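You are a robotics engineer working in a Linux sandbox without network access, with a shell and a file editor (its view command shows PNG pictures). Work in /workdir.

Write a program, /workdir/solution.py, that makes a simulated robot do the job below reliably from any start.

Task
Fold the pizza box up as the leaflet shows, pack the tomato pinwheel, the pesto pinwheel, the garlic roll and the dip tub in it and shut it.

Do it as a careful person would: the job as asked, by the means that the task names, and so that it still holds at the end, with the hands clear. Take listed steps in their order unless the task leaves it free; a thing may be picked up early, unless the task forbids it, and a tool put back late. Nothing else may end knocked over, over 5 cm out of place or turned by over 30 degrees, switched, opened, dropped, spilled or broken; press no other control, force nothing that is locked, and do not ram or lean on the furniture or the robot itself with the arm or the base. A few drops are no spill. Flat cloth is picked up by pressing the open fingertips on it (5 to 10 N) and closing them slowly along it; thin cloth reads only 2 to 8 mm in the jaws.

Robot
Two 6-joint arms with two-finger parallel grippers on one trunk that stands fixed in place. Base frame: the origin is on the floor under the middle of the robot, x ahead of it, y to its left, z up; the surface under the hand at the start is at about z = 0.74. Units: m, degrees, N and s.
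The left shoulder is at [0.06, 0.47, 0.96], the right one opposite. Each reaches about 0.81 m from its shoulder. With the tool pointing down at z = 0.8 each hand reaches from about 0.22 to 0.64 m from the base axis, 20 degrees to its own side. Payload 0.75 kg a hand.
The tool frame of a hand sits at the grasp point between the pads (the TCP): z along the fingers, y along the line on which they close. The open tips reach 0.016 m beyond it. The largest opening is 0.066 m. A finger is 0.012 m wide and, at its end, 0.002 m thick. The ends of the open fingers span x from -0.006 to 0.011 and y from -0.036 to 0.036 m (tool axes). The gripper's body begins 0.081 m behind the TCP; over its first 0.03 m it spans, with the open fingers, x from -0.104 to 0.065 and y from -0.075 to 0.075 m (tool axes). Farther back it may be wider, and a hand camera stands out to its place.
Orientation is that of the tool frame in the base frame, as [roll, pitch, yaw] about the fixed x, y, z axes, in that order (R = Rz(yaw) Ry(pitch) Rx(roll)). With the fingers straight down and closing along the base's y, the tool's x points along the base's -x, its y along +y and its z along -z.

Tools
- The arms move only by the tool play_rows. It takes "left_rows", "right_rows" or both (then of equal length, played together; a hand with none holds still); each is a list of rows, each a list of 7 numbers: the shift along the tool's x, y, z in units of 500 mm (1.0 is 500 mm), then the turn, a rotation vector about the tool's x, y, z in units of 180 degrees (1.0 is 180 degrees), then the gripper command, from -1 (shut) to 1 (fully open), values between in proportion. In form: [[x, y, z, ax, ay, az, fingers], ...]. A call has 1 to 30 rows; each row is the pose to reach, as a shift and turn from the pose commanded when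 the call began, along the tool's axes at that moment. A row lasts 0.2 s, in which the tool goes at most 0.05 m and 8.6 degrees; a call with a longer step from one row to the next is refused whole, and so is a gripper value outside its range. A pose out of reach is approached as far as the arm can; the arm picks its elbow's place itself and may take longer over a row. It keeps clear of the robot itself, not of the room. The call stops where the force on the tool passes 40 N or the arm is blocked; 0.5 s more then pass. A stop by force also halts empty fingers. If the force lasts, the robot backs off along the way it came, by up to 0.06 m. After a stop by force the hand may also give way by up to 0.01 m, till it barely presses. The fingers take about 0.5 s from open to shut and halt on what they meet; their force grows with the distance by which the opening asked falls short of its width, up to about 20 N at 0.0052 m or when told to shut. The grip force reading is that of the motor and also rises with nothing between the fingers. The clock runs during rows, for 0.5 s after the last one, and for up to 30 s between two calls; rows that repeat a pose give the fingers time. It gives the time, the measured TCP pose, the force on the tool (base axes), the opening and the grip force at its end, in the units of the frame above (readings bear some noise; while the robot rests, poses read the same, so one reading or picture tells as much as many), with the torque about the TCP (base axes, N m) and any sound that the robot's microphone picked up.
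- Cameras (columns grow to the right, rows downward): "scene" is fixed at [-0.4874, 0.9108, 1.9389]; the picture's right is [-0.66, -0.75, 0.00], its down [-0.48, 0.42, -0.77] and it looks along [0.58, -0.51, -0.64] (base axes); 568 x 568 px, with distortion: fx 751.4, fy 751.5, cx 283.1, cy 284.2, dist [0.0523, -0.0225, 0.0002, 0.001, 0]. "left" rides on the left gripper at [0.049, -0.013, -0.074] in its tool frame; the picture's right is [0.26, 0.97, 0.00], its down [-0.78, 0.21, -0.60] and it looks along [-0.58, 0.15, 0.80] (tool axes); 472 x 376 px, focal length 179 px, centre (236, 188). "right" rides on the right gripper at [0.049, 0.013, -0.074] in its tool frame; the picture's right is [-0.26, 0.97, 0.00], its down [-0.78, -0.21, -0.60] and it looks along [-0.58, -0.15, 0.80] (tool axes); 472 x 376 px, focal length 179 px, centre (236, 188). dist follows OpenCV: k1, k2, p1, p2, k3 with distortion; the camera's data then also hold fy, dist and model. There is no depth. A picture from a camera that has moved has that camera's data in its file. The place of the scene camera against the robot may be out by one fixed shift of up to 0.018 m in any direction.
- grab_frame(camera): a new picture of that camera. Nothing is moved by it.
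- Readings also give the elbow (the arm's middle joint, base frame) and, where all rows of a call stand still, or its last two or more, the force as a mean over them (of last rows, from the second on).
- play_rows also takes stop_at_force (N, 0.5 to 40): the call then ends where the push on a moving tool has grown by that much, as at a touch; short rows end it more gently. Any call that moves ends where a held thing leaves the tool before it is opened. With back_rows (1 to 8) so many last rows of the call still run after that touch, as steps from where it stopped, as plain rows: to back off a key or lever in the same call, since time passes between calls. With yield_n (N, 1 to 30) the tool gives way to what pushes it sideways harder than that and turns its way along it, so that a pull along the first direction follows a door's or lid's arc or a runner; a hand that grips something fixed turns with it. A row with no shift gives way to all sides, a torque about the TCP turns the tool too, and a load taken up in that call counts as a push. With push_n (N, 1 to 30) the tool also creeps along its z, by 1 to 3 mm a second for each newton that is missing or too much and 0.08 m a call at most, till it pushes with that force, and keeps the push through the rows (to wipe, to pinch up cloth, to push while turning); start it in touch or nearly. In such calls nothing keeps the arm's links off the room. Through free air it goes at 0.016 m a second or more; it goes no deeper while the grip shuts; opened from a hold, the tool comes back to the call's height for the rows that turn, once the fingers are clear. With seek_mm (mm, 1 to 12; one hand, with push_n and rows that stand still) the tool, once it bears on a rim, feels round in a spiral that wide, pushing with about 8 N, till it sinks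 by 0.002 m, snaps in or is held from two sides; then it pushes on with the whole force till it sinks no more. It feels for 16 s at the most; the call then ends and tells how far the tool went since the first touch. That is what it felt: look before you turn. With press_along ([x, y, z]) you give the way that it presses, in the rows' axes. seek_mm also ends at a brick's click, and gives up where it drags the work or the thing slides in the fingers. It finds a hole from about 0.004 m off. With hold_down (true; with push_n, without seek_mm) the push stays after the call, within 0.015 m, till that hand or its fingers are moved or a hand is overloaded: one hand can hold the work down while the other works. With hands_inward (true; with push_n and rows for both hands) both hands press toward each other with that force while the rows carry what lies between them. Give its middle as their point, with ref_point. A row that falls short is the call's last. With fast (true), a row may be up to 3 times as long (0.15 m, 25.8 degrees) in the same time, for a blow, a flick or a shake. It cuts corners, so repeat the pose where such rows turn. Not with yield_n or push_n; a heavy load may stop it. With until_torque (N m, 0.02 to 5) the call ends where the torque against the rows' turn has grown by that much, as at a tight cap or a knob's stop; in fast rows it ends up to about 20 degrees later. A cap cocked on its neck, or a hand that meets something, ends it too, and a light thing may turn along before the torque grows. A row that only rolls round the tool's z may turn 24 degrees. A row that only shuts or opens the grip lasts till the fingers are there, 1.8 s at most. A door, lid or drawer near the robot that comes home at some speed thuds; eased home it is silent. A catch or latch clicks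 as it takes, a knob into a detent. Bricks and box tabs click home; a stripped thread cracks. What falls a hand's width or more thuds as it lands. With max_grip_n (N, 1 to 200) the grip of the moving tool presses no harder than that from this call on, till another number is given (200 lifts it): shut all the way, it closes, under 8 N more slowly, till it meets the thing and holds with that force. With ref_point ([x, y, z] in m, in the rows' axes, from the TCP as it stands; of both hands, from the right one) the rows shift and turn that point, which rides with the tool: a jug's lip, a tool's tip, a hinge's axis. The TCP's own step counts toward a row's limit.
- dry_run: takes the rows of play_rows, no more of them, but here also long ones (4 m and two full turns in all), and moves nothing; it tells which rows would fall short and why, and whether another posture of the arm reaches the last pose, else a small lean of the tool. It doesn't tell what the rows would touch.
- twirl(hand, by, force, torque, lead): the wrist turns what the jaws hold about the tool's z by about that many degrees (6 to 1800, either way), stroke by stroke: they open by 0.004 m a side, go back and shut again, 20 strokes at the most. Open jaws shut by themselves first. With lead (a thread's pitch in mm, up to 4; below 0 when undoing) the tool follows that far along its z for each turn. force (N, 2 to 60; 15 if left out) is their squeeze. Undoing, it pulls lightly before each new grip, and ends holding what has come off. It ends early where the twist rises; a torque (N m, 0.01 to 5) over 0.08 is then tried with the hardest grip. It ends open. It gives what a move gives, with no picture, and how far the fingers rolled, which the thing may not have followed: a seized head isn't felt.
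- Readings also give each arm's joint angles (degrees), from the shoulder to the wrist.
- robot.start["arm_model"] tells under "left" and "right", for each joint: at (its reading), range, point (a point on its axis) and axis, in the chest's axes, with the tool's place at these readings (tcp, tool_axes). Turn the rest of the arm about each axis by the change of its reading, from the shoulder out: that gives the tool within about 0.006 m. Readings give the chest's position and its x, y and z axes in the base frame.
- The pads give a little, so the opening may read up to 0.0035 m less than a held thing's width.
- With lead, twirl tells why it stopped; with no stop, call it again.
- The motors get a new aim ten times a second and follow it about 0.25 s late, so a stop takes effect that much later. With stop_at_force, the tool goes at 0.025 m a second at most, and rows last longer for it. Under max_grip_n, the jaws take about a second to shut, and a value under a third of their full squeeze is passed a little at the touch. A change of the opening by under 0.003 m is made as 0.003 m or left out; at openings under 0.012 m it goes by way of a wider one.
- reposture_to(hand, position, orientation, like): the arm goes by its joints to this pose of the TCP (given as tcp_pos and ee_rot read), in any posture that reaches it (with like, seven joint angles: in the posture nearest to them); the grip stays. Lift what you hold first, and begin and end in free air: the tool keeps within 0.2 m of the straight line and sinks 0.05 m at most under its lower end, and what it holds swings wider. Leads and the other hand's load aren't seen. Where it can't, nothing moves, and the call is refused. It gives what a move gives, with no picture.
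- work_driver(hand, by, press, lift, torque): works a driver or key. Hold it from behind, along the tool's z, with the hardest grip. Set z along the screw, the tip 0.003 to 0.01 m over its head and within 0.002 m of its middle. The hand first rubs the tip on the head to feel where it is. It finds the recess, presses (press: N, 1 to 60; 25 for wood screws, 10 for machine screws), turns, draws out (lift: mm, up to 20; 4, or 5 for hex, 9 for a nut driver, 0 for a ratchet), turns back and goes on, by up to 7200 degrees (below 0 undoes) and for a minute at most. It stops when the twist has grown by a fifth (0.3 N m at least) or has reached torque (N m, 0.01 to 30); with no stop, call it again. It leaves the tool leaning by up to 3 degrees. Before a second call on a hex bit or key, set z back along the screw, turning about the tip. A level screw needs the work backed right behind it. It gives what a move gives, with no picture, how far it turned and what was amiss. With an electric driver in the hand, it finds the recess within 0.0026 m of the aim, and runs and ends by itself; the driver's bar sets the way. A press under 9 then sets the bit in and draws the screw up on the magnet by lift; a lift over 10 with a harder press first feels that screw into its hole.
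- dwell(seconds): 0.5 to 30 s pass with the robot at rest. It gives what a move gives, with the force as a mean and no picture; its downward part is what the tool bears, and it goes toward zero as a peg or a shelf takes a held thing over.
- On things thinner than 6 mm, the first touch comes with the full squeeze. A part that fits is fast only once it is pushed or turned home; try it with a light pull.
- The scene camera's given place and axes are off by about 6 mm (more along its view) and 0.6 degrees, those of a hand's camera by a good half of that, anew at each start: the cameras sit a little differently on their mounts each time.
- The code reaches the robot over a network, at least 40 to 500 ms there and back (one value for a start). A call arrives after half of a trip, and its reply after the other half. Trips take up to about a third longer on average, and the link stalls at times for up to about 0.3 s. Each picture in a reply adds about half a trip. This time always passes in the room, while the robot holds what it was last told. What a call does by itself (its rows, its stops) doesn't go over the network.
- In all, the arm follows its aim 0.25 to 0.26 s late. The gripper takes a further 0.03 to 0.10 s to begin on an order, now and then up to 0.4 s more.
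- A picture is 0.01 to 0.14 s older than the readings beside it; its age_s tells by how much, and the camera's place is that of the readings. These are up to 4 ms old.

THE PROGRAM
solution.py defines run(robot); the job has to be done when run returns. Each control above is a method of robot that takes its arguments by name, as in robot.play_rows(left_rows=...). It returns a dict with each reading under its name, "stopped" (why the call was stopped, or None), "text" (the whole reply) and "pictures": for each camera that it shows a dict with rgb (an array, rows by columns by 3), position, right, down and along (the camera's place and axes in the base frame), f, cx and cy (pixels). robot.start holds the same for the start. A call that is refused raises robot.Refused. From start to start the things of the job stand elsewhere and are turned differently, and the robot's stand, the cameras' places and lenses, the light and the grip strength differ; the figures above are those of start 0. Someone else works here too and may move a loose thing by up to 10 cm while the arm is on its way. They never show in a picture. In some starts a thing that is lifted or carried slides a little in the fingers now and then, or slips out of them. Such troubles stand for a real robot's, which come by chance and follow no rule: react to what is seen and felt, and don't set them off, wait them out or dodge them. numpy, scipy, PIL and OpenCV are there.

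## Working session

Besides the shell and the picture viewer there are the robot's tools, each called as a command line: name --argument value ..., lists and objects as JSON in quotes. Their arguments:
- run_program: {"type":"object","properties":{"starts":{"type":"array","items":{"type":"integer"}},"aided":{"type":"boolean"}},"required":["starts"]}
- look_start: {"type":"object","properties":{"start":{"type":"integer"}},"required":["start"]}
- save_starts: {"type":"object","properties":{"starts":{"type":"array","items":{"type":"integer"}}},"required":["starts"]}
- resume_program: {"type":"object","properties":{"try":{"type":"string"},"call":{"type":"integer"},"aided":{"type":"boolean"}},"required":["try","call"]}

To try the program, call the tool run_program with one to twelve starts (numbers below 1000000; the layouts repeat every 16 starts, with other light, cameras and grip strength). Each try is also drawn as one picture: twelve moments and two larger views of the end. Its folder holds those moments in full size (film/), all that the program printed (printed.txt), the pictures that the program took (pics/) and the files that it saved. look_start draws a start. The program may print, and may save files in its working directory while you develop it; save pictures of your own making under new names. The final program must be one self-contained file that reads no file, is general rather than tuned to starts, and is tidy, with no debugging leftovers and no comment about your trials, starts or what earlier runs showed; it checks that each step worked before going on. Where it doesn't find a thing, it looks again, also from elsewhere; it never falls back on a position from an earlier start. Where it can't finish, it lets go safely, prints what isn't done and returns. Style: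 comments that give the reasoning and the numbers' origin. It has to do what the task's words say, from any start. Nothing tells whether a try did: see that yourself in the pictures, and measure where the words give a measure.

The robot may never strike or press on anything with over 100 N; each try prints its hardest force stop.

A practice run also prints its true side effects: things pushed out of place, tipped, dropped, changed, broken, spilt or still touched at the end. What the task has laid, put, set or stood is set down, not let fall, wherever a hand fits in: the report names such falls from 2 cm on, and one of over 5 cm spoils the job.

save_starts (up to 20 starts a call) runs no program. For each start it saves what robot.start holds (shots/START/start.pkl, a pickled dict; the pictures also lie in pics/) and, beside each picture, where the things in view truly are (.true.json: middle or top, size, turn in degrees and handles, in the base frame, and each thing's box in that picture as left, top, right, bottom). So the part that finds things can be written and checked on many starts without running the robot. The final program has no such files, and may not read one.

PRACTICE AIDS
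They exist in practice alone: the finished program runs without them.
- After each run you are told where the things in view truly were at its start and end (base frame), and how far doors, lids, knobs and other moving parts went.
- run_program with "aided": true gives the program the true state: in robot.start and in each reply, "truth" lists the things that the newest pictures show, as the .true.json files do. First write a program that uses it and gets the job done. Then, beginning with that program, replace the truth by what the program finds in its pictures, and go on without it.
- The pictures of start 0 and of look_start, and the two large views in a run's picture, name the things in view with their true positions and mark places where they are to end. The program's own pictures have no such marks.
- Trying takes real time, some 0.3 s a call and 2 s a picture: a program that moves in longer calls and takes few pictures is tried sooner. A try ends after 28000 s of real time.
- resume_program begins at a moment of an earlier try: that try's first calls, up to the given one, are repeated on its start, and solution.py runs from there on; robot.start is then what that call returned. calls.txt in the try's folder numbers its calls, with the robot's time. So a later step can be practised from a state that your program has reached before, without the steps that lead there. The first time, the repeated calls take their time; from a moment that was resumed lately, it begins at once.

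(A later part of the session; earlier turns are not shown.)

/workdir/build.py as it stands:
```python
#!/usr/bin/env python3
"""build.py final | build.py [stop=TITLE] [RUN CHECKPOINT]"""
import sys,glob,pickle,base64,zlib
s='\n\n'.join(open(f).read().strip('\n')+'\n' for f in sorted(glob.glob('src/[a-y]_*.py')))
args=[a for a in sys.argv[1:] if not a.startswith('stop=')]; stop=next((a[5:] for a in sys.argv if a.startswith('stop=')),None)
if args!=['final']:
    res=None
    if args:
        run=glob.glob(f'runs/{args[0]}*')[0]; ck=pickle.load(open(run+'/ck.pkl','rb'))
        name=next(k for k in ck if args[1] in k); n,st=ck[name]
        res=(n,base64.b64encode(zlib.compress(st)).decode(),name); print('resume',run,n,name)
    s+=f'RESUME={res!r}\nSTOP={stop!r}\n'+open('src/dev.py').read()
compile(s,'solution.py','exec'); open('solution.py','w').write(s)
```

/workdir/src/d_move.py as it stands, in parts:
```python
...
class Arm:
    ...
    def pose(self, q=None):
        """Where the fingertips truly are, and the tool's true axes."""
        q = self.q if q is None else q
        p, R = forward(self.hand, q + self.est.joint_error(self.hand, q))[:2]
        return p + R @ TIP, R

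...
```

```bash
cd /workdir; cat runs/047*/log.txt | cut -c1-170 | grep -v -E '^\[[0-9]+\] (park|lift|settle|anchor)[^=]*=[^=]*=[^=]*$' | sed -n '8,190p'
```

```text
[199] roll_front l8 w=45.2 F=6 pizza=[385,-90,741,15] inner=16 top=82 near=92 nfe=120 !! stopped in row 8 (left hand): the held thing left the tool; the commanded pose is
[200] roll_front l1 w=45.1 F=12  
[201] roll_front l6 w=65.7 F=9 inner=9 front=88 top=75 near=85 nfe=102 
[202] roll_front l7 w=46.7 F=11 ffe=92 inner=14 front=90 top=95 near=91 nfe=95 
[203] roll_front l6 w=65.1 F=10 ffe=90 inner=8 front=88 top=78 near=88 nfe=89 
[204] roll_front l7 w=46.5 F=12 inner=17 top=96 
[205] roll_front l6 w=65.1 F=10 inner=10 front=85 top=78 
[206] roll_front l7 w=46.0 F=13 inner=20 top=93 
[207] roll_front l6 w=65.3 F=9 inner=12 top=78 
[208] roll_front l8 w=23.5 F=3 inner=54 front=88 top=96 !! stopped in row 8 (left hand): the held thing left the tool; the commanded pose is now the measured one ['stoppe
[209] roll_front l1 w=23.0 F=10  
[210] roll_front l8 w=17.5 F=16 inner=66 
[211] roll_front l16 w=8.2 F=18 inner=111 top=69 
[212] roll_front l8 w=8.3 F=4 inner=109 top=72 
[213] roll_front l18 w=8.3 F=19 inner=101 top=79 !! None ['heard: click, click'] click, click
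[214] roll_front l11 w=30.3 F=4  
[217]    survey est [383.3 -87.2  14.8] err [-2.7  1.8 -0.2] front=95/90 near=72/89 nfe=78/90 0.9s
[217] == done rolling the front wall t 452.9 front=90 top=79 inner=100 far=90 ffe=90 fbe=93 near=89 nfe=90
[218] carry<lock_front r8 w=1.8 F=11 pizza=[425,-32,744,0] 
[219] let_go<lock_front r10 w=25.7 F=5  
[220] == done locking the tabs t 464.4 front=90 top=79 inner=100 far=90 ffe=90 fbe=93 near=89 nfe=90
[221] pinch<grip_front l12 w=38.4 F=12  
[222] anchor<pinch  
[223] survey<survey nbe=92 
[225]    survey est [424.7 -34.3   0.2] err [-0.3 -3.3  0.2]  0.7s
[226] pinch<grip_front l12 w=8.5 F=4  
[227] carry<float_lid l14 w=8.5 F=10 pizza=[439,58,744,-3] 
[228] float_lid r13 w=65.8 F=4  
[231]    survey est [438.7  55.   -2.7] err [-0.3 -4.   0.3]  1.2s
[232] pitch<float_lid l4 w=8.5 F=9 pizza=[439,60,754,-3] 
[233] get_under<float_lid r12 w=65.8 F=7  
[234] pitch<float_lid l4 w=8.5 F=9 pizza=[438,60,741,-3] 
[235] float_lid r21 w=65.9 F=6 lid=14 flap=3 
[236] float_lid r27 w=65.8 F=6 lid=-1 
[237] let_go<float_lid l10 w=26.4 F=6  
[240]    survey est [437.9  56.   -2.5] err [-0.1 -4.   0.5] back=9/-0 0.9s
[240] == done floating the lid t 501.1 front=90 top=79 inner=100 far=90 ffe=90 fbe=93 near=89 nfe=90 nbe=92
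[241] lid_flap l22 w=66.0 F=12 back=10 
[244]    survey est [437.7  55.8  -2.5] err [-0.3 -4.2  0.5]  0.7s
[245] get_under<lid_flap l12 w=66.0 F=14  
[246] pin<lid_flap r20 w=0.0 F=11  
[247] pin<lid_flap r9 w=0.0 F=21 pizza=[441,61,757,-2] fw=3 nw=8 
[248] crease<lid_flap l16 w=66.0 F=23 r16 w=0.0 F=20 pizza=[440,60,753,-2] nw=67 
[249] settle<crease l2 w=66.0 F=17 nw=88 
[250] crease<lid_flap l9 w=66.0 F=18 r9 w=0.0 F=20 nw=131 
[251] settle<crease l2 w=66.0 F=19 nw=136 
[252] crease<lid_flap l9 w=66.0 F=21 r9 w=0.0 F=17 nw=172 
[255] crease<lid_flap l8 w=66.0 F=16 r8 w=0.0 F=23 nw=97 
[257] lift<crease r9 w=0.0 F=5 pizza=[443,62,741,-3] 
[261]    survey est [442.7  57.7  -2.7] err [-0.3 -4.3  0.3] nw=93/97 0.9s
[261] == done the near wing t 546.5 front=90 top=79 inner=100 back=8 far=90 ffe=90 fbe=93 near=89 nfe=90 nbe=92 nw=97
[263] pinch<grip_front l17 w=38.0 F=8  
[266]    survey est [442.7  57.9  -2.7] err [-0.3 -4.1  0.3] nw=92/97 0.9s
[267] pinch<grip_front l12 w=8.5 F=5  
[268] carry<lid_flap l4 w=8.5 F=11 pizza=[428,58,743,-12] 
[269] let_go<lid_flap l10 w=26.3 F=5  
[270] lid_flap r24 w=65.9 F=16  
[273]    survey est [427.9  54.1 -11.9] err [-0.1 -3.9  0.1] nw=92/97 0.6s
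[274] get_under<lid_flap r13 w=65.9 F=14  
[275] pin<lid_flap l18 w=0.0 F=5  
[276] pin<lid_flap l9 w=0.0 F=16 pizza=[426,59,752,-12] fw=13 
[277] crease<lid_flap l16 w=0.0 F=17 r16 w=66.0 F=16 fw=82 
[278] settle<crease r2 w=66.0 F=12 fw=87 
[279] crease<lid_flap l9 w=0.0 F=19 r9 w=65.9 F=13 fw=125 
[281] crease<lid_flap l9 w=0.0 F=23 r9 w=64.1 F=22 fw=172 
[284] crease<lid_flap l8 w=0.0 F=17 r8 w=65.9 F=12 fw=97 
[286] lift<crease l9 w=0.0 F=5 pizza=[428,57,741,-13] 
[290]    survey est [428.3  52.4 -12.9] err [ 0.3 -4.6  0.1] nw=92/97 0.7s
[290] == done the far wing t 607.2 front=90 top=79 inner=100 back=7 far=90 ffe=90 fbe=92 fw=97 near=89 nfe=90 nbe=92 nw=97
[291] lid_flap r13 w=65.9 F=8  
[294]    survey est [428.3  52.3 -12.9] err [ 0.3 -4.7  0.1] nw=92/97 0.7s
[295] get_under<lid_flap r12 w=65.9 F=7  
[296] pin<lid_flap l7 w=0.0 F=3  
[297] pin<lid_flap l9 w=0.0 F=17 pizza=[427,59,753,-13] flap=9 
[298] crease<lid_flap l16 w=0.0 F=20 r16 w=66.0 F=12 flap=83 
[299] settle<crease r2 w=66.0 F=8 flap=91 
[300] crease<lid_flap l9 w=0.0 F=22 r9 w=66.0 F=11 flap=120 
[302] settle<crease r2 w=66.0 F=6 flap=123 
[303] crease<lid_flap l8 w=0.0 F=16 r8 w=65.9 F=4 flap=66 
[305] lift<crease l9 w=0.0 F=6 pizza=[428,59,741,-13] 
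[309]    survey est [428.3  54.6 -12.9] err [ 0.3 -4.4  0.1] fw=94/97 nw=92/97 0.7s
[309] == done the flap t 639.3 front=90 top=79 inner=100 back=8 flap=66 far=90 ffe=90 fbe=92 fw=97 near=89 nfe=90 nbe=92 nw=97
[314]    survey est [428.4  54.8 -12.9] err [ 0.4 -4.2  0.1] fw=94/97 nw=92/97 0.6s
[315] seek_food<pack l9 w=66.0 F=8  
[316]    food tomato pinwheel [360. 263. 752.] err [ 3. -2.]
[317] pack l7 w=66.0 F=4  
[318]    food tomato pinwheel [360. 262. 752.] err [ 3. -3.]
[319] pack l8 w=66.0 F=4  
[320] pack l4 w=52.4 F=6  
[321] pack l24 w=52.4 F=14 tomat=[452,20,822,0] 
[322] pack l12 w=52.4 F=5 tomat=[452,19,755,0] 
[323] pack l2 w=61.4 F=5  
[324] pack l8 w=66.0 F=4  
[325] == done packing the tomato pinwheel t 669.7 front=90 top=79 inner=100 back=8 flap=66 far=90 ffe=90 fbe=92 fw=97 near=89 nfe=90 nbe=92 nw=97
[326] seek_food<pack l16 w=66.0 F=8  
[327]    food pesto pinwheel [420. 327. 752.] err [ 3. -2.]
[328] pack l7 w=66.0 F=3  
[329]    food pesto pinwheel [420. 327. 752.] err [ 3. -2.]
[330] pack l8 w=66.0 F=2  
[331] pack l4 w=52.5 F=6  
[332] pack l27 w=52.5 F=13 pesto=[391,33,823,0] 
[333] pack l12 w=52.5 F=4 pesto=[390,33,755,0] 
[334] pack l2 w=61.5 F=2 nbe=85 
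[335] pack l8 w=64.5 F=3  
[336] == done packing the pesto pinwheel t 693.9 front=90 top=79 inner=100 back=8 flap=66 far=90 ffe=90 fbe=92 fw=97 near=89 nfe=90 nbe=85 nw=97
[337] seek_food<pack l15 w=64.5 F=8  
[338]    food garlic roll [480. 263. 752.] err [ 3. -2.]
[339] pack l11 w=64.5 F=9  
[340]    food garlic roll [478. 263. 752.] err [ 1. -2.]
[341] pack l8 w=64.5 F=3  
[342] pack l4 w=43.2 F=4  
[343] pack l19 w=44.6 F=15 garli=[467,79,826,0] 
[344] pack l12 w=44.6 F=4 garli=[467,80,758,0] 
[345] pack l2 w=53.6 F=5  
[346] pack l8 w=66.0 F=4  
[347] == done packing the garlic roll t 717.6 front=90 top=79 inner=100 back=8 flap=66 far=90 ffe=90 fbe=92 fw=97 near=89 nfe=90 nbe=85 nw=97
[348] seek_food<pack l17 w=66.0 F=8  
[349]    food dip tub [537. 327. 752.] err [ 2. -3.]
[350] pack l12 w=66.0 F=10  
[351]    food dip tub [537. 327. 752.] err [ 2. -3.]
[352] pack l8 w=66.0 F=3  
[353] pack l4 w=46.0 F=4  
[354] pack l25 w=45.9 F=10 dipt=[406,92,828,0] 
[355] pack l12 w=45.9 F=3 dipt=[406,92,761,0] 
[356] pack l2 w=54.9 F=2  
[357] pack l8 w=66.0 F=5  
[358] == done packing the dip tub t 743.1 front=90 top=79 inner=100 back=8 flap=66 far=90 ffe=90 fbe=92 fw=97 near=89 nfe=90 nbe=85 nw=97
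[359] pinch<grip_far l15 w=38.0 F=3  
[362]    survey est [428.3  55.  -13. ] err [ 0.3 -4.   0. ] flap=61/66 fw=94/97 nbe=90/85 nw=92/97 0.7s
[363] pinch<grip_far l12 w=1.8 F=10 pizza=[432,59,742,-13] 
[364] carry<raise_lid l13 w=1.8 F=11 pizza=[398,-27,742,5] tomat=[432,-58,755,0] garli=[428,5,758,0] dipt=[366,-3,758,0] pesto=[369,-62,755,0] 
[365] upright<raise_lid l2 w=1.8 F=9  
[366] raise_lid<shut r24 w=49.9 F=3  
[369]    survey est [396.3 -30.9   5.2] err [-0.7 -3.9  0.2] flap=61/66 fw=94/97 nbe=90/85 nw=92/97 0.6s
[370] raise_lid<shut r11 w=49.9 F=8  
[371] raise_lid<shut r29 w=49.9 F=9 back=89 lid=10 
[372] raise_lid<shut r8 w=50.1 F=10 lid=41 
[373] raise_lid<shut l17 w=15.9 F=10 nbe=90 
[374] shut r7 w=49.9 F=10 lid=68 
[375] shut l6 w=49.8 F=8  
[378]    survey est [394.9 -28.7   5.1] err [-1.1 -1.7  0.1] fw=94/97 nw=92/97 0.5s
[379] shut l16 w=49.8 F=9 pizza=[396,-31,741,5] tomat=[431,-62,755,0] garli=[427,1,758,0] dipt=[364,-7,758,0] back=86 lid=76 pesto=[368,-67,755,0] flap=102 
[380] shut l5 w=49.8 F=3 r5 w=49.9 F=11 pizza=[396,-36,741,5] tomat=[430,-67,755,0] lid=81 pesto=[367,-72,755,0] flap=92 
[381] shut l4 w=49.8 F=3 r4 w=50.1 F=11 lid=85 
[382] shut l3 w=49.8 F=9 r3 w=49.9 F=10  
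[383] shut l8 w=49.8 F=9 lid=87 
[384] shut r10 w=49.8 F=14 back=90 lid=92 flap=88 
[386] shut  
[389]    survey est [394.4 -36.9   4.7] err [-1.6 -1.9 -0.3] fw=94/97 nw=92/96 0.6s
[389] == done shutting the lid t 797.7 front=90 top=79 inner=100 back=90 lid=92 flap=88 far=89 ffe=90 fbe=92 fw=97 near=90 nfe=90 nbe=90 nw=96
[390] withdraw<withdraw l13 w=65.8 F=4  
[391] withdraw<withdraw r8 w=65.9 F=6  
[393] PRINT The box is folded, packed and shut.
```

View /workdir/runs/047_start16/film.png

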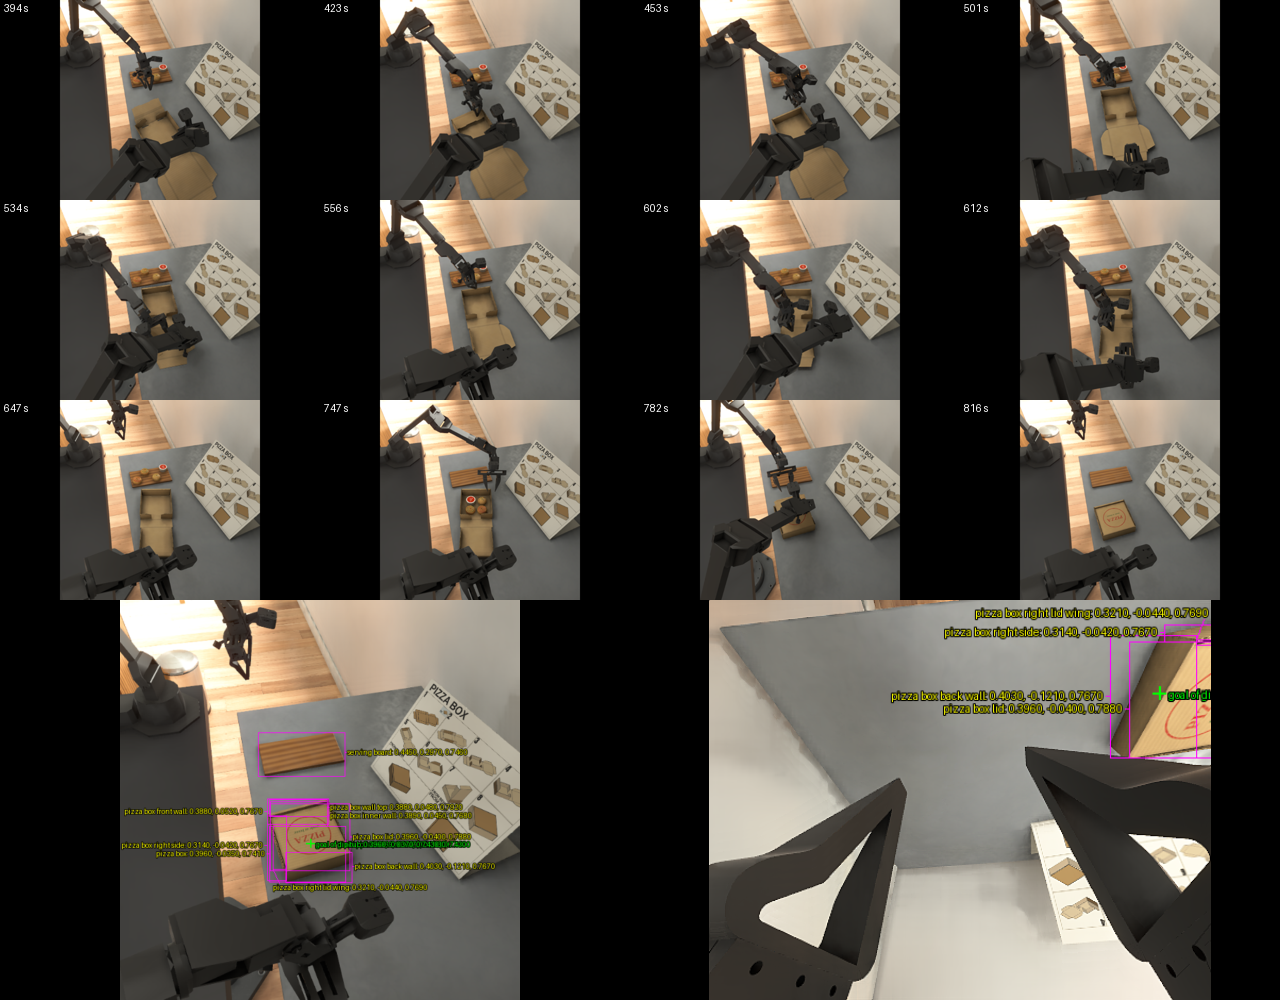

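```bash
cd /workdir; ls v | head -60; python3 build.py
```

```text
003_start12.png
003_start13.png
a.png
b.png
l.png
m.png
o1
o2
```

run_program --starts '[17,19,23,26]' --aided true

```text
start 17: the program ran to its end; ended at 1353 s after 622 calls; force stops 3, the hardest at 40 N; side effects: none; picture: runs/048_start17/film.png
truly, at the start (base frame, m): pizza box middle [0.445, -0.038, 0.741], turned 170.0 degrees; tomato pinwheel middle [0.37, 0.253, 0.764], turned -40.0 degrees; pizza box inside top [0.445, -0.04, 0.743], turned 170.0 degrees; pesto pinwheel middle [0.404, 0.334, 0.764], turned 90.0 degrees; garlic roll middle [0.483, 0.295, 0.767], turned -70.0 degrees; dip tub middle [0.515, 0.375, 0.767], turned -70.0 degrees; pizza box right side middle [0.341, -0.019, 0.741], turned to 0.0 degrees (shut 90.0, open 0.0); pizza box right back ear middle [0.321, -0.128, 0.741], turned to 0.0 degrees (shut 90.0, open 0.0); serving board middle [0.442, 0.314, 0.746], turned -70.0 degrees; pizza box right front ear middle [0.361, 0.092, 0.741], turned to -0.0 degrees (shut 90.0, open 0.0); pizza box back wall middle [0.425, -0.148, 0.741], turned to -0.0 degrees (shut 90.0, open 0.0); pizza box front wall middle [0.466, 0.072, 0.741], turned to -0.0 degrees (shut 90.0, open 0.0); pizza box wall top middle [0.471, 0.1, 0.741], turned to -0.0 degrees (shut 90.0, open 0.0); pizza box left side middle [0.55, -0.058, 0.741], turned to 0.0 degrees (shut 90.0, open 0.0); pizza box right lid wing middle [0.31, -0.239, 0.741], turned to 0.0 degrees (shut 90.0, open 0.0); pizza box inner wall middle [0.476, 0.127, 0.741], turned to 0.0 degrees (shut 90.0, open 0.0)
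truly, at the end (base frame, m): pizza box middle [0.445, 0.011, 0.741], turned -177.0 degrees; tomato pinwheel middle [0.477, -0.024, 0.755], turned -46.0 degrees; pizza box inside top [0.445, 0.009, 0.743], turned -177.0 degrees; pesto pinwheel middle [0.412, -0.026, 0.755], turned 71.0 degrees; garlic roll middle [0.472, 0.047, 0.758], turned -87.0 degrees; dip tub middle [0.409, 0.041, 0.758], turned -102.0 degrees; serving board middle [0.442, 0.314, 0.746], turned -70.0 degrees; pizza box right lid wing middle [0.375, -0.073, 0.859], turned to 97.9 degrees (shut 90.0, open 0.0); pizza box lid middle [0.45, -0.089, 0.86], turned to 51.0 degrees (shut 90.0, open 0.0); pizza box lid flap middle [0.448, -0.056, 0.953], turned to 36.2 degrees (shut 90.0, open 0.0); pizza box wall top middle [0.44, 0.094, 0.792], turned to 81.0 degrees (shut 90.0, open 0.0); pizza box front wall middle [0.44, 0.098, 0.767], turned to 89.5 degrees (shut 90.0, open 0.0); pizza box right back ear middle [0.396, -0.073, 0.766], turned to 93.3 degrees (shut 90.0, open 0.0); pizza box back wall middle [0.45, -0.091, 0.761], turned to 51.5 degrees (shut 90.0, open 0.0); pizza box inner wall middle [0.441, 0.09, 0.768], turned to 98.1 degrees (shut 90.0, open 0.0); pizza box left lid wing middle [0.524, -0.065, 0.859], turned to 95.5 degrees (shut 90.0, open 0.0)
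truly, parts that move: pizza box right side turns from 90 (shut) to 0 (open) degrees: 0 at the start, -10.1 to 142.8 on the way, 91.5 at the end; pizza box right back ear turns from 90 (shut) to 0 (open) degrees: 0 at the start, -17.6 to 172 on the way, 93.3 at the end; pizza box right front ear turns from 90 (shut) to 0 (open) degrees: -0 at the start, -17.6 to 156.1 on the way, 89.5 at the end; pizza box back wall turns from 90 (shut) to 0 (open) degrees: -0 at the start, -1.5 to 90.5 on the way, 51.5 at the end; pizza box front wall turns from 90 (shut) to 0 (open) degrees: -0 at the start, -0.1 to 90.6 on the way, 89.5 at the end; pizza box wall top turns from 90 (shut) to 0 (open) degrees: -0 at the start, -0 to 97.5 on the way, 81 at the end; pizza box left side turns from 90 (shut) to 0 (open) degrees: 0 at the start, 0 to 138.4 on the way, 91.4 at the end; pizza box right lid wing turns from 90 (shut) to 0 (open) degrees: 0 at the start, 0 to 172 on the way, 97.9 at the end
[89] the far side: the blank doesn't follow the hands
[269] locking the tabs: the tabs haven't clicked
[285] locking the tabs: the tabs haven't clicked
[341] the near wing: the near wing stands at -0 degrees only
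[374] the near wing: stopped in row 3 (left hand): the force on the tool passed its limit at 40 N (the readings are from after the stop); the commanded pose is now the measured one
[410] the near wing: the near wing stands at 31 degrees only
[563] shutting the lid: the lid has sprung open
[582] shutting the lid: stopped in row 16 (right hand): the force on the tool passed its limit at 40 N (the readings are from after the stop); the commanded pose is now the measured one
[602] shutting the lid: stopped in row 15 (right hand): the force on the tool passed its limit at 40 N (the readings are from after the stop); the commanded pose is now the measured one
[618] shutting the lid: the left hand has missed the wall
[622] Not done: shutting the lid

start 19: the program ran to its end; ended at 873 s after 435 calls; force stops 0; side effects: none; picture: runs/048_start19/film.png
truly, at the start (base frame, m): pizza box middle [0.412, -0.002, 0.741], turned 151.0 degrees; tomato pinwheel middle [0.387, 0.252, 0.764], turned -62.0 degrees; pizza box inside top [0.411, -0.003, 0.743], turned 151.0 degrees; pesto pinwheel middle [0.449, 0.314, 0.764], turned 68.0 degrees; garlic roll middle [0.507, 0.248, 0.767], turned -92.0 degrees; dip tub middle [0.567, 0.31, 0.767], turned -92.0 degrees; pizza box right side middle [0.319, 0.051, 0.741], turned to -0.0 degrees (shut 90.0, open 0.0); pizza box right back ear middle [0.265, -0.047, 0.741], turned to 0.0 degrees (shut 90.0, open 0.0); pizza box back wall middle [0.357, -0.099, 0.741], turned to -0.0 degrees (shut 90.0, open 0.0); serving board middle [0.476, 0.281, 0.746], turned -92.0 degrees; pizza box front wall middle [0.467, 0.096, 0.741], turned to -0.0 degrees (shut 90.0, open 0.0); pizza box right front ear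 middle [0.374, 0.149, 0.741], turned to -0.0 degrees (shut 90.0, open 0.0); pizza box left side middle [0.505, -0.054, 0.741], turned to -0.0 degrees (shut 90.0, open 0.0); pizza box wall top middle [0.48, 0.121, 0.741], turned to -0.0 degrees (shut 90.0, open 0.0); pizza box left back ear middle [0.45, -0.151, 0.741], turned to 0.0 degrees (shut 90.0, open 0.0); pizza box lid middle [0.305, -0.192, 0.741], turned to -0.0 degrees (shut 90.0, open 0.0)
truly, at the end (base frame, m): pizza box middle [0.536, 0.1, 0.741], turned 170.0 degrees; tomato pinwheel middle [0.387, 0.252, 0.764], turned -62.0 degrees; pizza box inside top [0.536, 0.098, 0.743], turned 170.0 degrees; pesto pinwheel middle [0.449, 0.314, 0.764], turned 68.0 degrees; garlic roll middle [0.537, 0.251, 0.767], turned -92.0 degrees; dip tub middle [0.567, 0.31, 0.767], turned -92.0 degrees; serving board middle [0.476, 0.281, 0.746], turned -92.0 degrees; pizza box lid flap middle [0.48, -0.213, 0.774], turned to 0.9 degrees (shut 90.0, open 0.0); pizza box wall top middle [0.551, 0.182, 0.792], turned to 80.1 degrees (shut 90.0, open 0.0); pizza box front wall middle [0.551, 0.185, 0.767], turned to 89.5 degrees (shut 90.0, open 0.0); pizza box inner wall middle [0.55, 0.178, 0.768], turned to 99.0 degrees (shut 90.0, open 0.0); pizza box right side middle [0.455, 0.114, 0.767], turned to 88.7 degrees (shut 90.0, open 0.0); pizza box right lid wing middle [0.403, -0.1, 0.761], turned to 1.3 degrees (shut 90.0, open 0.0); pizza box lid middle [0.498, -0.114, 0.76], turned to -1.3 degrees (shut 90.0, open 0.0); pizza box left lid wing middle [0.592, -0.134, 0.764], turned to 9.3 degrees (shut 90.0, open 0.0)
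truly, parts that move: pizza box right side turns from 90 (shut) to 0 (open) degrees: -0 at the start, -10 to 142.5 on the way, 88.7 at the end; pizza box right back ear turns from 90 (shut) to 0 (open) degrees: 0 at the start, -15.6 to 172 on the way, 91.7 at the end; pizza box back wall turns from 90 (shut) to 0 (open) degrees: -0 at the start, -1.7 to 10.7 on the way, 9 at the end; pizza box front wall turns from 90 (shut) to 0 (open) degrees: -0 at the start, -0 to 90.6 on the way, 89.5 at the end; pizza box right front ear turns from 90 (shut) to 0 (open) degrees: -0 at the start, -15.6 to 154.9 on the way, 89.6 at the end; pizza box left side turns from 90 (shut) to 0 (open) degrees: -0 at the start, -0 to 138.5 on the way, 89.3 at the end; pizza box wall top turns from 90 (shut) to 0 (open) degrees: -0 at the start, -0 to 96.8 on the way, 80.1 at the end; pizza box left back ear turns from 90 (shut) to 0 (open) degrees: 0 at the start, -7.6 to 172 on the way, 92.9 at the end
[90] the far side: the blank doesn't follow the hands
[111] the far side: right hand out of reach, approached as far as the arm can
[323] the near wing: the near wing stands at 2 degrees only
[359] the near wing: the near wing stands at 2 degrees only
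[395] the near wing: the near wing stands at 1 degrees only
[431] the near wing: the near wing stands at 1 degrees only
[435] Not done: the near wing, the far wing, the flap, packing the tomato pinwheel, packing the pesto pinwheel, packing the garlic roll, packing the dip tub, shutting the lid

start 23: the program ran to its end; ended at 1010 s after 475 calls; force stops 0; side effects: none; picture: runs/048_start23/film.png
truly, at the start (base frame, m): pizza box middle [0.43, -0.008, 0.741], turned 141.0 degrees; tomato pinwheel middle [0.336, 0.286, 0.764], turned -58.0 degrees; pizza box inside top [0.429, -0.01, 0.743], turned 141.0 degrees; pesto pinwheel middle [0.394, 0.352, 0.764], turned 72.0 degrees; garlic roll middle [0.456, 0.29, 0.767], turned -88.0 degrees; dip tub middle [0.512, 0.356, 0.767], turned -88.0 degrees; pizza box right back ear middle [0.277, -0.027, 0.741], turned to 0.0 degrees (shut 90.0, open 0.0); pizza box right side middle [0.348, 0.059, 0.741], turned to 0.0 degrees (shut 90.0, open 0.0); pizza box back wall middle [0.359, -0.095, 0.741], turned to -0.0 degrees (shut 90.0, open 0.0); pizza box right lid wing middle [0.215, -0.119, 0.741], turned to 0.0 degrees (shut 90.0, open 0.0); pizza box right front ear middle [0.419, 0.146, 0.741], turned to -0.0 degrees (shut 90.0, open 0.0); pizza box lid middle [0.292, -0.177, 0.741], turned to -0.0 degrees (shut 90.0, open 0.0); pizza box front wall middle [0.501, 0.078, 0.741], turned to -0.0 degrees (shut 90.0, open 0.0); serving board middle [0.423, 0.321, 0.746], turned -88.0 degrees; pizza box left back ear middle [0.442, -0.162, 0.741], turned to 0.0 degrees (shut 90.0, open 0.0); pizza box wall top middle [0.519, 0.1, 0.741], turned to -0.0 degrees (shut 90.0, open 0.0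)
truly, at the end (base frame, m): pizza box middle [0.395, -0.035, 0.741], turned -173.0 degrees; pizza box inside top [0.395, -0.036, 0.743], turned -173.0 degrees; serving board middle [0.423, 0.321, 0.746], turned -88.0 degrees; pizza box right back ear middle [0.351, -0.123, 0.767], turned to 91.8 degrees (shut 90.0, open 0.0); pizza box back wall middle [0.405, -0.122, 0.767], turned to 87.8 degrees (shut 90.0, open 0.0); pizza box wall top middle [0.385, 0.048, 0.792], turned to 80.4 degrees (shut 90.0, open 0.0); pizza box right lid wing middle [0.322, -0.047, 0.77], turned to 97.4 degrees (shut 90.0, open 0.0); pizza box lid middle [0.396, -0.042, 0.79], turned to 93.5 degrees (shut 90.0, open 0.0); pizza box right side middle [0.314, -0.044, 0.767], turned to 89.6 degrees (shut 90.0, open 0.0); pizza box front wall middle [0.385, 0.051, 0.767], turned to 89.5 degrees (shut 90.0, open 0.0); pizza box lid flap middle [0.386, 0.04, 0.767], turned to 86.3 degrees (shut 90.0, open 0.0)
truly, parts that move: pizza box right back ear turns from 90 (shut) to 0 (open) degrees: 0 at the start, -19.6 to 172 on the way, 91.8 at the end; pizza box right side turns from 90 (shut) to 0 (open) degrees: 0 at the start, -6.9 to 143.8 on the way, 89.6 at the end; pizza box back wall turns from 90 (shut) to 0 (open) degrees: -0 at the start, -0.6 to 90.5 on the way, 87.8 at the end; pizza box right lid wing turns from 90 (shut) to 0 (open) degrees: 0 at the start, 0 to 172 on the way, 97.4 at the end; pizza box right front ear turns from 90 (shut) to 0 (open) degrees: -0 at the start, -19.6 to 155.6 on the way, 89.6 at the end; pizza box lid turns from 90 (shut) to 0 (open) degrees: -0 at the start, -1.8 to 93.5 on the way, 93.5 at the end; pizza box front wall turns from 90 (shut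) to 0 (open) degrees: -0 at the start, -0 to 90.6 on the way, 89.5 at the end; pizza box left back ear turns from 90 (shut) to 0 (open) degrees: 0 at the start, -14.9 to 172 on the way, 91.5 at the end
[90] the far side: the blank doesn't follow the hands
[141] the far side: the blank doesn't follow the hands
[475] The box is folded, packed and shut.

start 26: the program ran to its end; ended at 908 s after 420 calls; force stops 0; side effects: none; picture: runs/048_start26/film.png
truly, at the start (base frame, m): pizza box middle [0.412, -0.052, 0.741], turned -162.0 degrees; tomato pinwheel middle [0.396, 0.335, 0.764], turned -83.0 degrees; pizza box inside top [0.412, -0.053, 0.743], turned -162.0 degrees; pesto pinwheel middle [0.476, 0.371, 0.764], turned 47.0 degrees; garlic roll middle [0.507, 0.289, 0.767], turned -113.0 degrees; dip tub middle [0.585, 0.325, 0.767], turned -113.0 degrees; pizza box right front ear middle [0.276, 0.023, 0.741], turned to -0.0 degrees (shut 90.0, open 0.0); pizza box right side middle [0.31, -0.084, 0.741], turned to 0.0 degrees (shut 90.0, open 0.0); pizza box front wall middle [0.378, 0.055, 0.741], turned to -0.0 degrees (shut 90.0, open 0.0); pizza box wall top middle [0.369, 0.082, 0.741], turned to -0.0 degrees (shut 90.0, open 0.0); pizza box inner wall middle [0.361, 0.108, 0.741], turned to 0.0 degrees (shut 90.0, open 0.0); pizza box right back ear middle [0.344, -0.19, 0.741], turned to 0.0 degrees (shut 90.0, open 0.0); pizza box left front ear middle [0.479, 0.088, 0.741], turned to -0.0 degrees (shut 90.0, open 0.0); pizza box left side middle [0.513, -0.019, 0.741], turned to 0.0 degrees (shut 90.0, open 0.0); pizza box back wall middle [0.446, -0.158, 0.741], turned to -0.0 degrees (shut 90.0, open 0.0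); pizza box left back ear middle [0.547, -0.125, 0.741], turned to 0.0 degrees (shut 90.0, open 0.0)
truly, at the end (base frame, m): pizza box middle [0.399, -0.038, 0.741], turned -176.0 degrees; pizza box inside top [0.399, -0.039, 0.743], turned -176.0 degrees; serving board middle [0.49, 0.33, 0.746], turned -113.0 degrees; pizza box right back ear middle [0.352, -0.125, 0.767], turned to 90.3 degrees (shut 90.0, open 0.0); pizza box back wall middle [0.406, -0.125, 0.767], turned to 87.7 degrees (shut 90.0, open 0.0); pizza box wall top middle [0.393, 0.046, 0.792], turned to 80.8 degrees (shut 90.0, open 0.0); pizza box lid middle [0.4, -0.045, 0.789], turned to 93.7 degrees (shut 90.0, open 0.0); pizza box right lid wing middle [0.325, -0.048, 0.77], turned to 97.3 degrees (shut 90.0, open 0.0); pizza box right side middle [0.318, -0.044, 0.767], turned to 89.6 degrees (shut 90.0, open 0.0); pizza box front wall middle [0.393, 0.049, 0.767], turned to 89.5 degrees (shut 90.0, open 0.0); pizza box inner wall middle [0.393, 0.042, 0.768], turned to 98.3 degrees (shut 90.0, open 0.0)
truly, parts that move: pizza box right front ear turns from 90 (shut) to 0 (open) degrees: -0 at the start, -17 to 156.5 on the way, 89.6 at the end; pizza box right side turns from 90 (shut) to 0 (open) degrees: 0 at the start, -4.2 to 142.5 on the way, 89.6 at the end; pizza box front wall turns from 90 (shut) to 0 (open) degrees: -0 at the start, -0 to 90.6 on the way, 89.5 at the end; pizza box wall top turns from 90 (shut) to 0 (open) degrees: -0 at the start, -0 to 98.2 on the way, 80.8 at the end; pizza box inner wall turns from 90 (shut) to 0 (open) degrees: 0 at the start, 0 to 109.3 on the way, 98.3 at the end; pizza box right back ear turns from 90 (shut) to 0 (open) degrees: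 0 at the start, -17 to 172 on the way, 90.3 at the end; pizza box left front ear turns from 90 (shut) to 0 (open) degrees: -0 at the start, -8.4 to 145.2 on the way, 89.6 at the end; pizza box left side turns from 90 (shut) to 0 (open) degrees: 0 at the start, 0 to 138.7 on the way, 89.7 at the end
[244] the near wing: the near wing stands at 31 degrees only
[280] the near wing: the near wing stands at 73 degrees only
[420] The box is folded, packed and shut.
```

```bash
cd /workdir; cat > lg.sh <<'EOF'
#!/bin/bash
# lg.sh run from to [width]
awk -F'[][]' -v a=$2 -v b=$3 '$2>=a && $2<=b' runs/$1*/log.txt | grep -v -E '^\[[0-9]+\] (park|lift|settle|anchor|withdraw|find_blank)[^=]*(=[^=]*=[^=]*)?$' | sed -e 's/ the commanded pose.*//' -e 's/ [0-9.]*s$//' -e 's/tomat=[^ ]* //; s/pesto=[^ ]* //; s/garli=[^ ]* //; s/dipt=[^ ]* //' | cut -c1-${4:-150}
EOF
chmod +x lg.sh; ./lg.sh 048_start17 40 100; echo; ./lg.sh 048_start19 45 125 | grep -E 'pizza|survey|!!'
```

```text
[45]    found est [444.6 -35.2 -10. ] err [-0.4  2.8  0. ]  [ -0.1   0.3  -0.3   2.    2.3   1.6   0.   -0.1  -4.2   4.2  -0.9  -0.3   0.   -0.    1.8
[45] == done finding the blank t 95.2 
[46] drag<far_side l23 w=0.0 F=11  
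[47] drag<far_side r18 w=0.0 F=7  
[50]    survey est [444.8 -35.6  -9.9] err [-0.2  2.4  0.1] 
[51] drag<far_side l9 w=0.0 F=12 r9 w=0.0 F=15  
[52] drag<far_side l27 w=0.0 F=9 r27 w=0.0 F=8 pizza=[390,-31,741,-3] 
[53] drag<far_side l10 w=65.7 F=5 r10 w=66.1 F=4  
[56]    survey est [389.  -29.   -2.4] err [-0.   2.   0.6] 
[57] drag<far_side l5 w=0.0 F=11  
[58] drag<far_side r2 w=0.0 F=4  
[61]    survey est [389.1 -28.9  -2.4] err [0.1 2.1 0.6] 
[62] drag<far_side l9 w=0.0 F=13 r9 w=0.0 F=16  
[63] drag<far_side l14 w=0.0 F=11 r14 w=0.0 F=16 pizza=[380,-26,741,-1] 
[64] drag<far_side l10 w=66.1 F=5 r10 w=66.1 F=5  
[67]    survey est [379.4 -24.3  -0.1] err [0.4 1.7 0.9] 
[68] drag<far_side l3 w=0.0 F=9  
[69] drag<far_side r2 w=0.0 F=3  
[72]    survey est [379.4 -24.3  -0.1] err [0.4 1.7 0.9] 
[73] drag<far_side l9 w=0.0 F=10 r9 w=0.0 F=18  
[74] drag<far_side l11 w=0.0 F=11 r11 w=0.0 F=11 pizza=[374,-30,741,1] 
[75] drag<far_side l10 w=65.7 F=5 r10 w=66.1 F=4  
[78]    survey est [373.8 -29.3   1.5] err [-0.2  0.7  0.5] 
[79] drag<far_side l3 w=0.0 F=9  
[80] drag<far_side r2 w=0.0 F=4  
[83]    survey est [373.8 -29.2   1.5] err [-0.2  0.8  0.5] 
[84] drag<far_side l9 w=0.0 F=10 r9 w=0.0 F=14  
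[85] drag<far_side l9 w=0.0 F=9 r9 w=0.0 F=14 pizza=[369,-26,741,3] 
[86] drag<far_side l10 w=66.1 F=5 r10 w=66.1 F=4  
[89]    survey est [368.3 -25.1   4. ] err [0.3 0.9 1. ] 
[89] PRINT the far side: the blank doesn't follow the hands
[96]    survey est [367.8 -24.9   3.9] err [-0.2  1.1  0.9] 
[97] drag<far_side l21 w=0.0 F=8  
[98] drag<far_side r17 w=0.0 F=8  

[50]    survey est [411.6   1.1 -29.3] err [-0.4  3.1 -0.3] 
[52] drag<far_side l30 w=0.0 F=10 r30 w=0.0 F=15 pizza=[392,-22,741,-9] 
[57]    survey est [390.  -20.9  -6. ] err [-0.   2.1  0. ] 
[62]    survey est [390.1 -21.   -6. ] err [0.1 2.  0. ] 
[64] drag<far_side l16 w=0.0 F=11 r16 w=0.0 F=12 pizza=[380,-28,741,1] 
[68]    survey est [380.7 -26.9   0.7] err [ 0.7  2.1 -0.3] 
[73]    survey est [380.9 -26.9   0.7] err [ 0.9  2.1 -0.3] 
[75] drag<far_side l11 w=0.0 F=10 r11 w=0.0 F=8 pizza=[366,-29,741,3] 
[79]    survey est [366.3 -27.6   2.7] err [ 0.3  1.4 -0.3] 
[84]    survey est [366.4 -27.6   2.7] err [ 0.4  1.4 -0.3] 
[90]    survey est [364.2 -29.4   5.8] err [ 1.2  1.6 -0.2] 
[97]    survey est [364.1 -29.5   5.8] err [ 1.1  1.5 -0.2] 
[102]    survey est [364.2 -29.6   5.8] err [ 1.2  1.4 -0.2] 
[104] drag<far_side l5 w=0.0 F=13 r5 w=0.0 F=9 pizza=[355,-32,741,6] 
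[108]    survey est [355.2 -31.4   6.1] err [1.2 0.6 0.1] 
[111] far_side r11 w=0.0 F=4 pizza=[356,-32,750,5] near=-3 
[113] withdraw<withdraw r13 w=20.1 F=5 pizza=[362,-33,742,5] 
[119]    survey est [363.3 -32.    4.6] err [ 1.3  1.  -0.4] 
[124]    survey est [363.3 -32.1   4.6] err [ 1.3  0.9 -0.4] 
```

```bash
cd /workdir; ls; wc -l src/*.py; cat build.py; cat lg.sh
```

```text
build.py
lg.sh
lib.py
mont.py
off.py
old_exp
pics
runs
shots
solution.py
src
src_old
start0
t1.py
t2.py
v
  151 src/a_math.py
  113 src/b_box.py
  296 src/c_est.py
   53 src/c_food.py
  267 src/d_move.py
   87 src/dev.py
  249 src/e_job.py
  541 src/f_job.py
 1757 total
#!/usr/bin/env python3
"""build.py final | build.py [stop=TITLE] [RUN CHECKPOINT]"""
import sys,glob,pickle,base64,zlib
s='\n\n'.join(open(f).read().strip('\n')+'\n' for f in sorted(glob.glob('src/[a-y]_*.py')))
args=[a for a in sys.argv[1:] if not a.startswith('stop=')]; stop=next((a[5:] for a in sys.argv if a.startswith('stop=')),None)
if args!=['final']:
    res=None
    if args:
        run=glob.glob(f'runs/{args[0]}*')[0]; ck=pickle.load(open(run+'/ck.pkl','rb'))
        name=next(k for k in ck if args[1] in k); n,st=ck[name]
        res=(n,base64.b64encode(zlib.compress(st)).decode(),name); print('resume',run,n,name)
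    s+=f'RESUME={res!r}\nSTOP={stop!r}\n'+open('src/dev.py').read()
compile(s,'solution.py','exec'); open('solution.py','w').write(s)
#!/bin/bash
# lg.sh run from to [width]
awk -F'[][]' -v a=$2 -v b=$3 '$2>=a && $2<=b' runs/$1*/log.txt | grep -v -E '^\[[0-9]+\] (park|lift|settle|anchor|withdraw|find_blank)[^=]*(=[^=]*=[^=]*)?$' | sed -e 's/ the commanded pose.*//' -e 's/ [0-9.]*s$//' -e 's/tomat=[^ ]* //; s/pesto=[^ ]* //; s/garli=[^ ]* //; s/dipt=[^ ]* //' | cut -c1-${4:-150}
```

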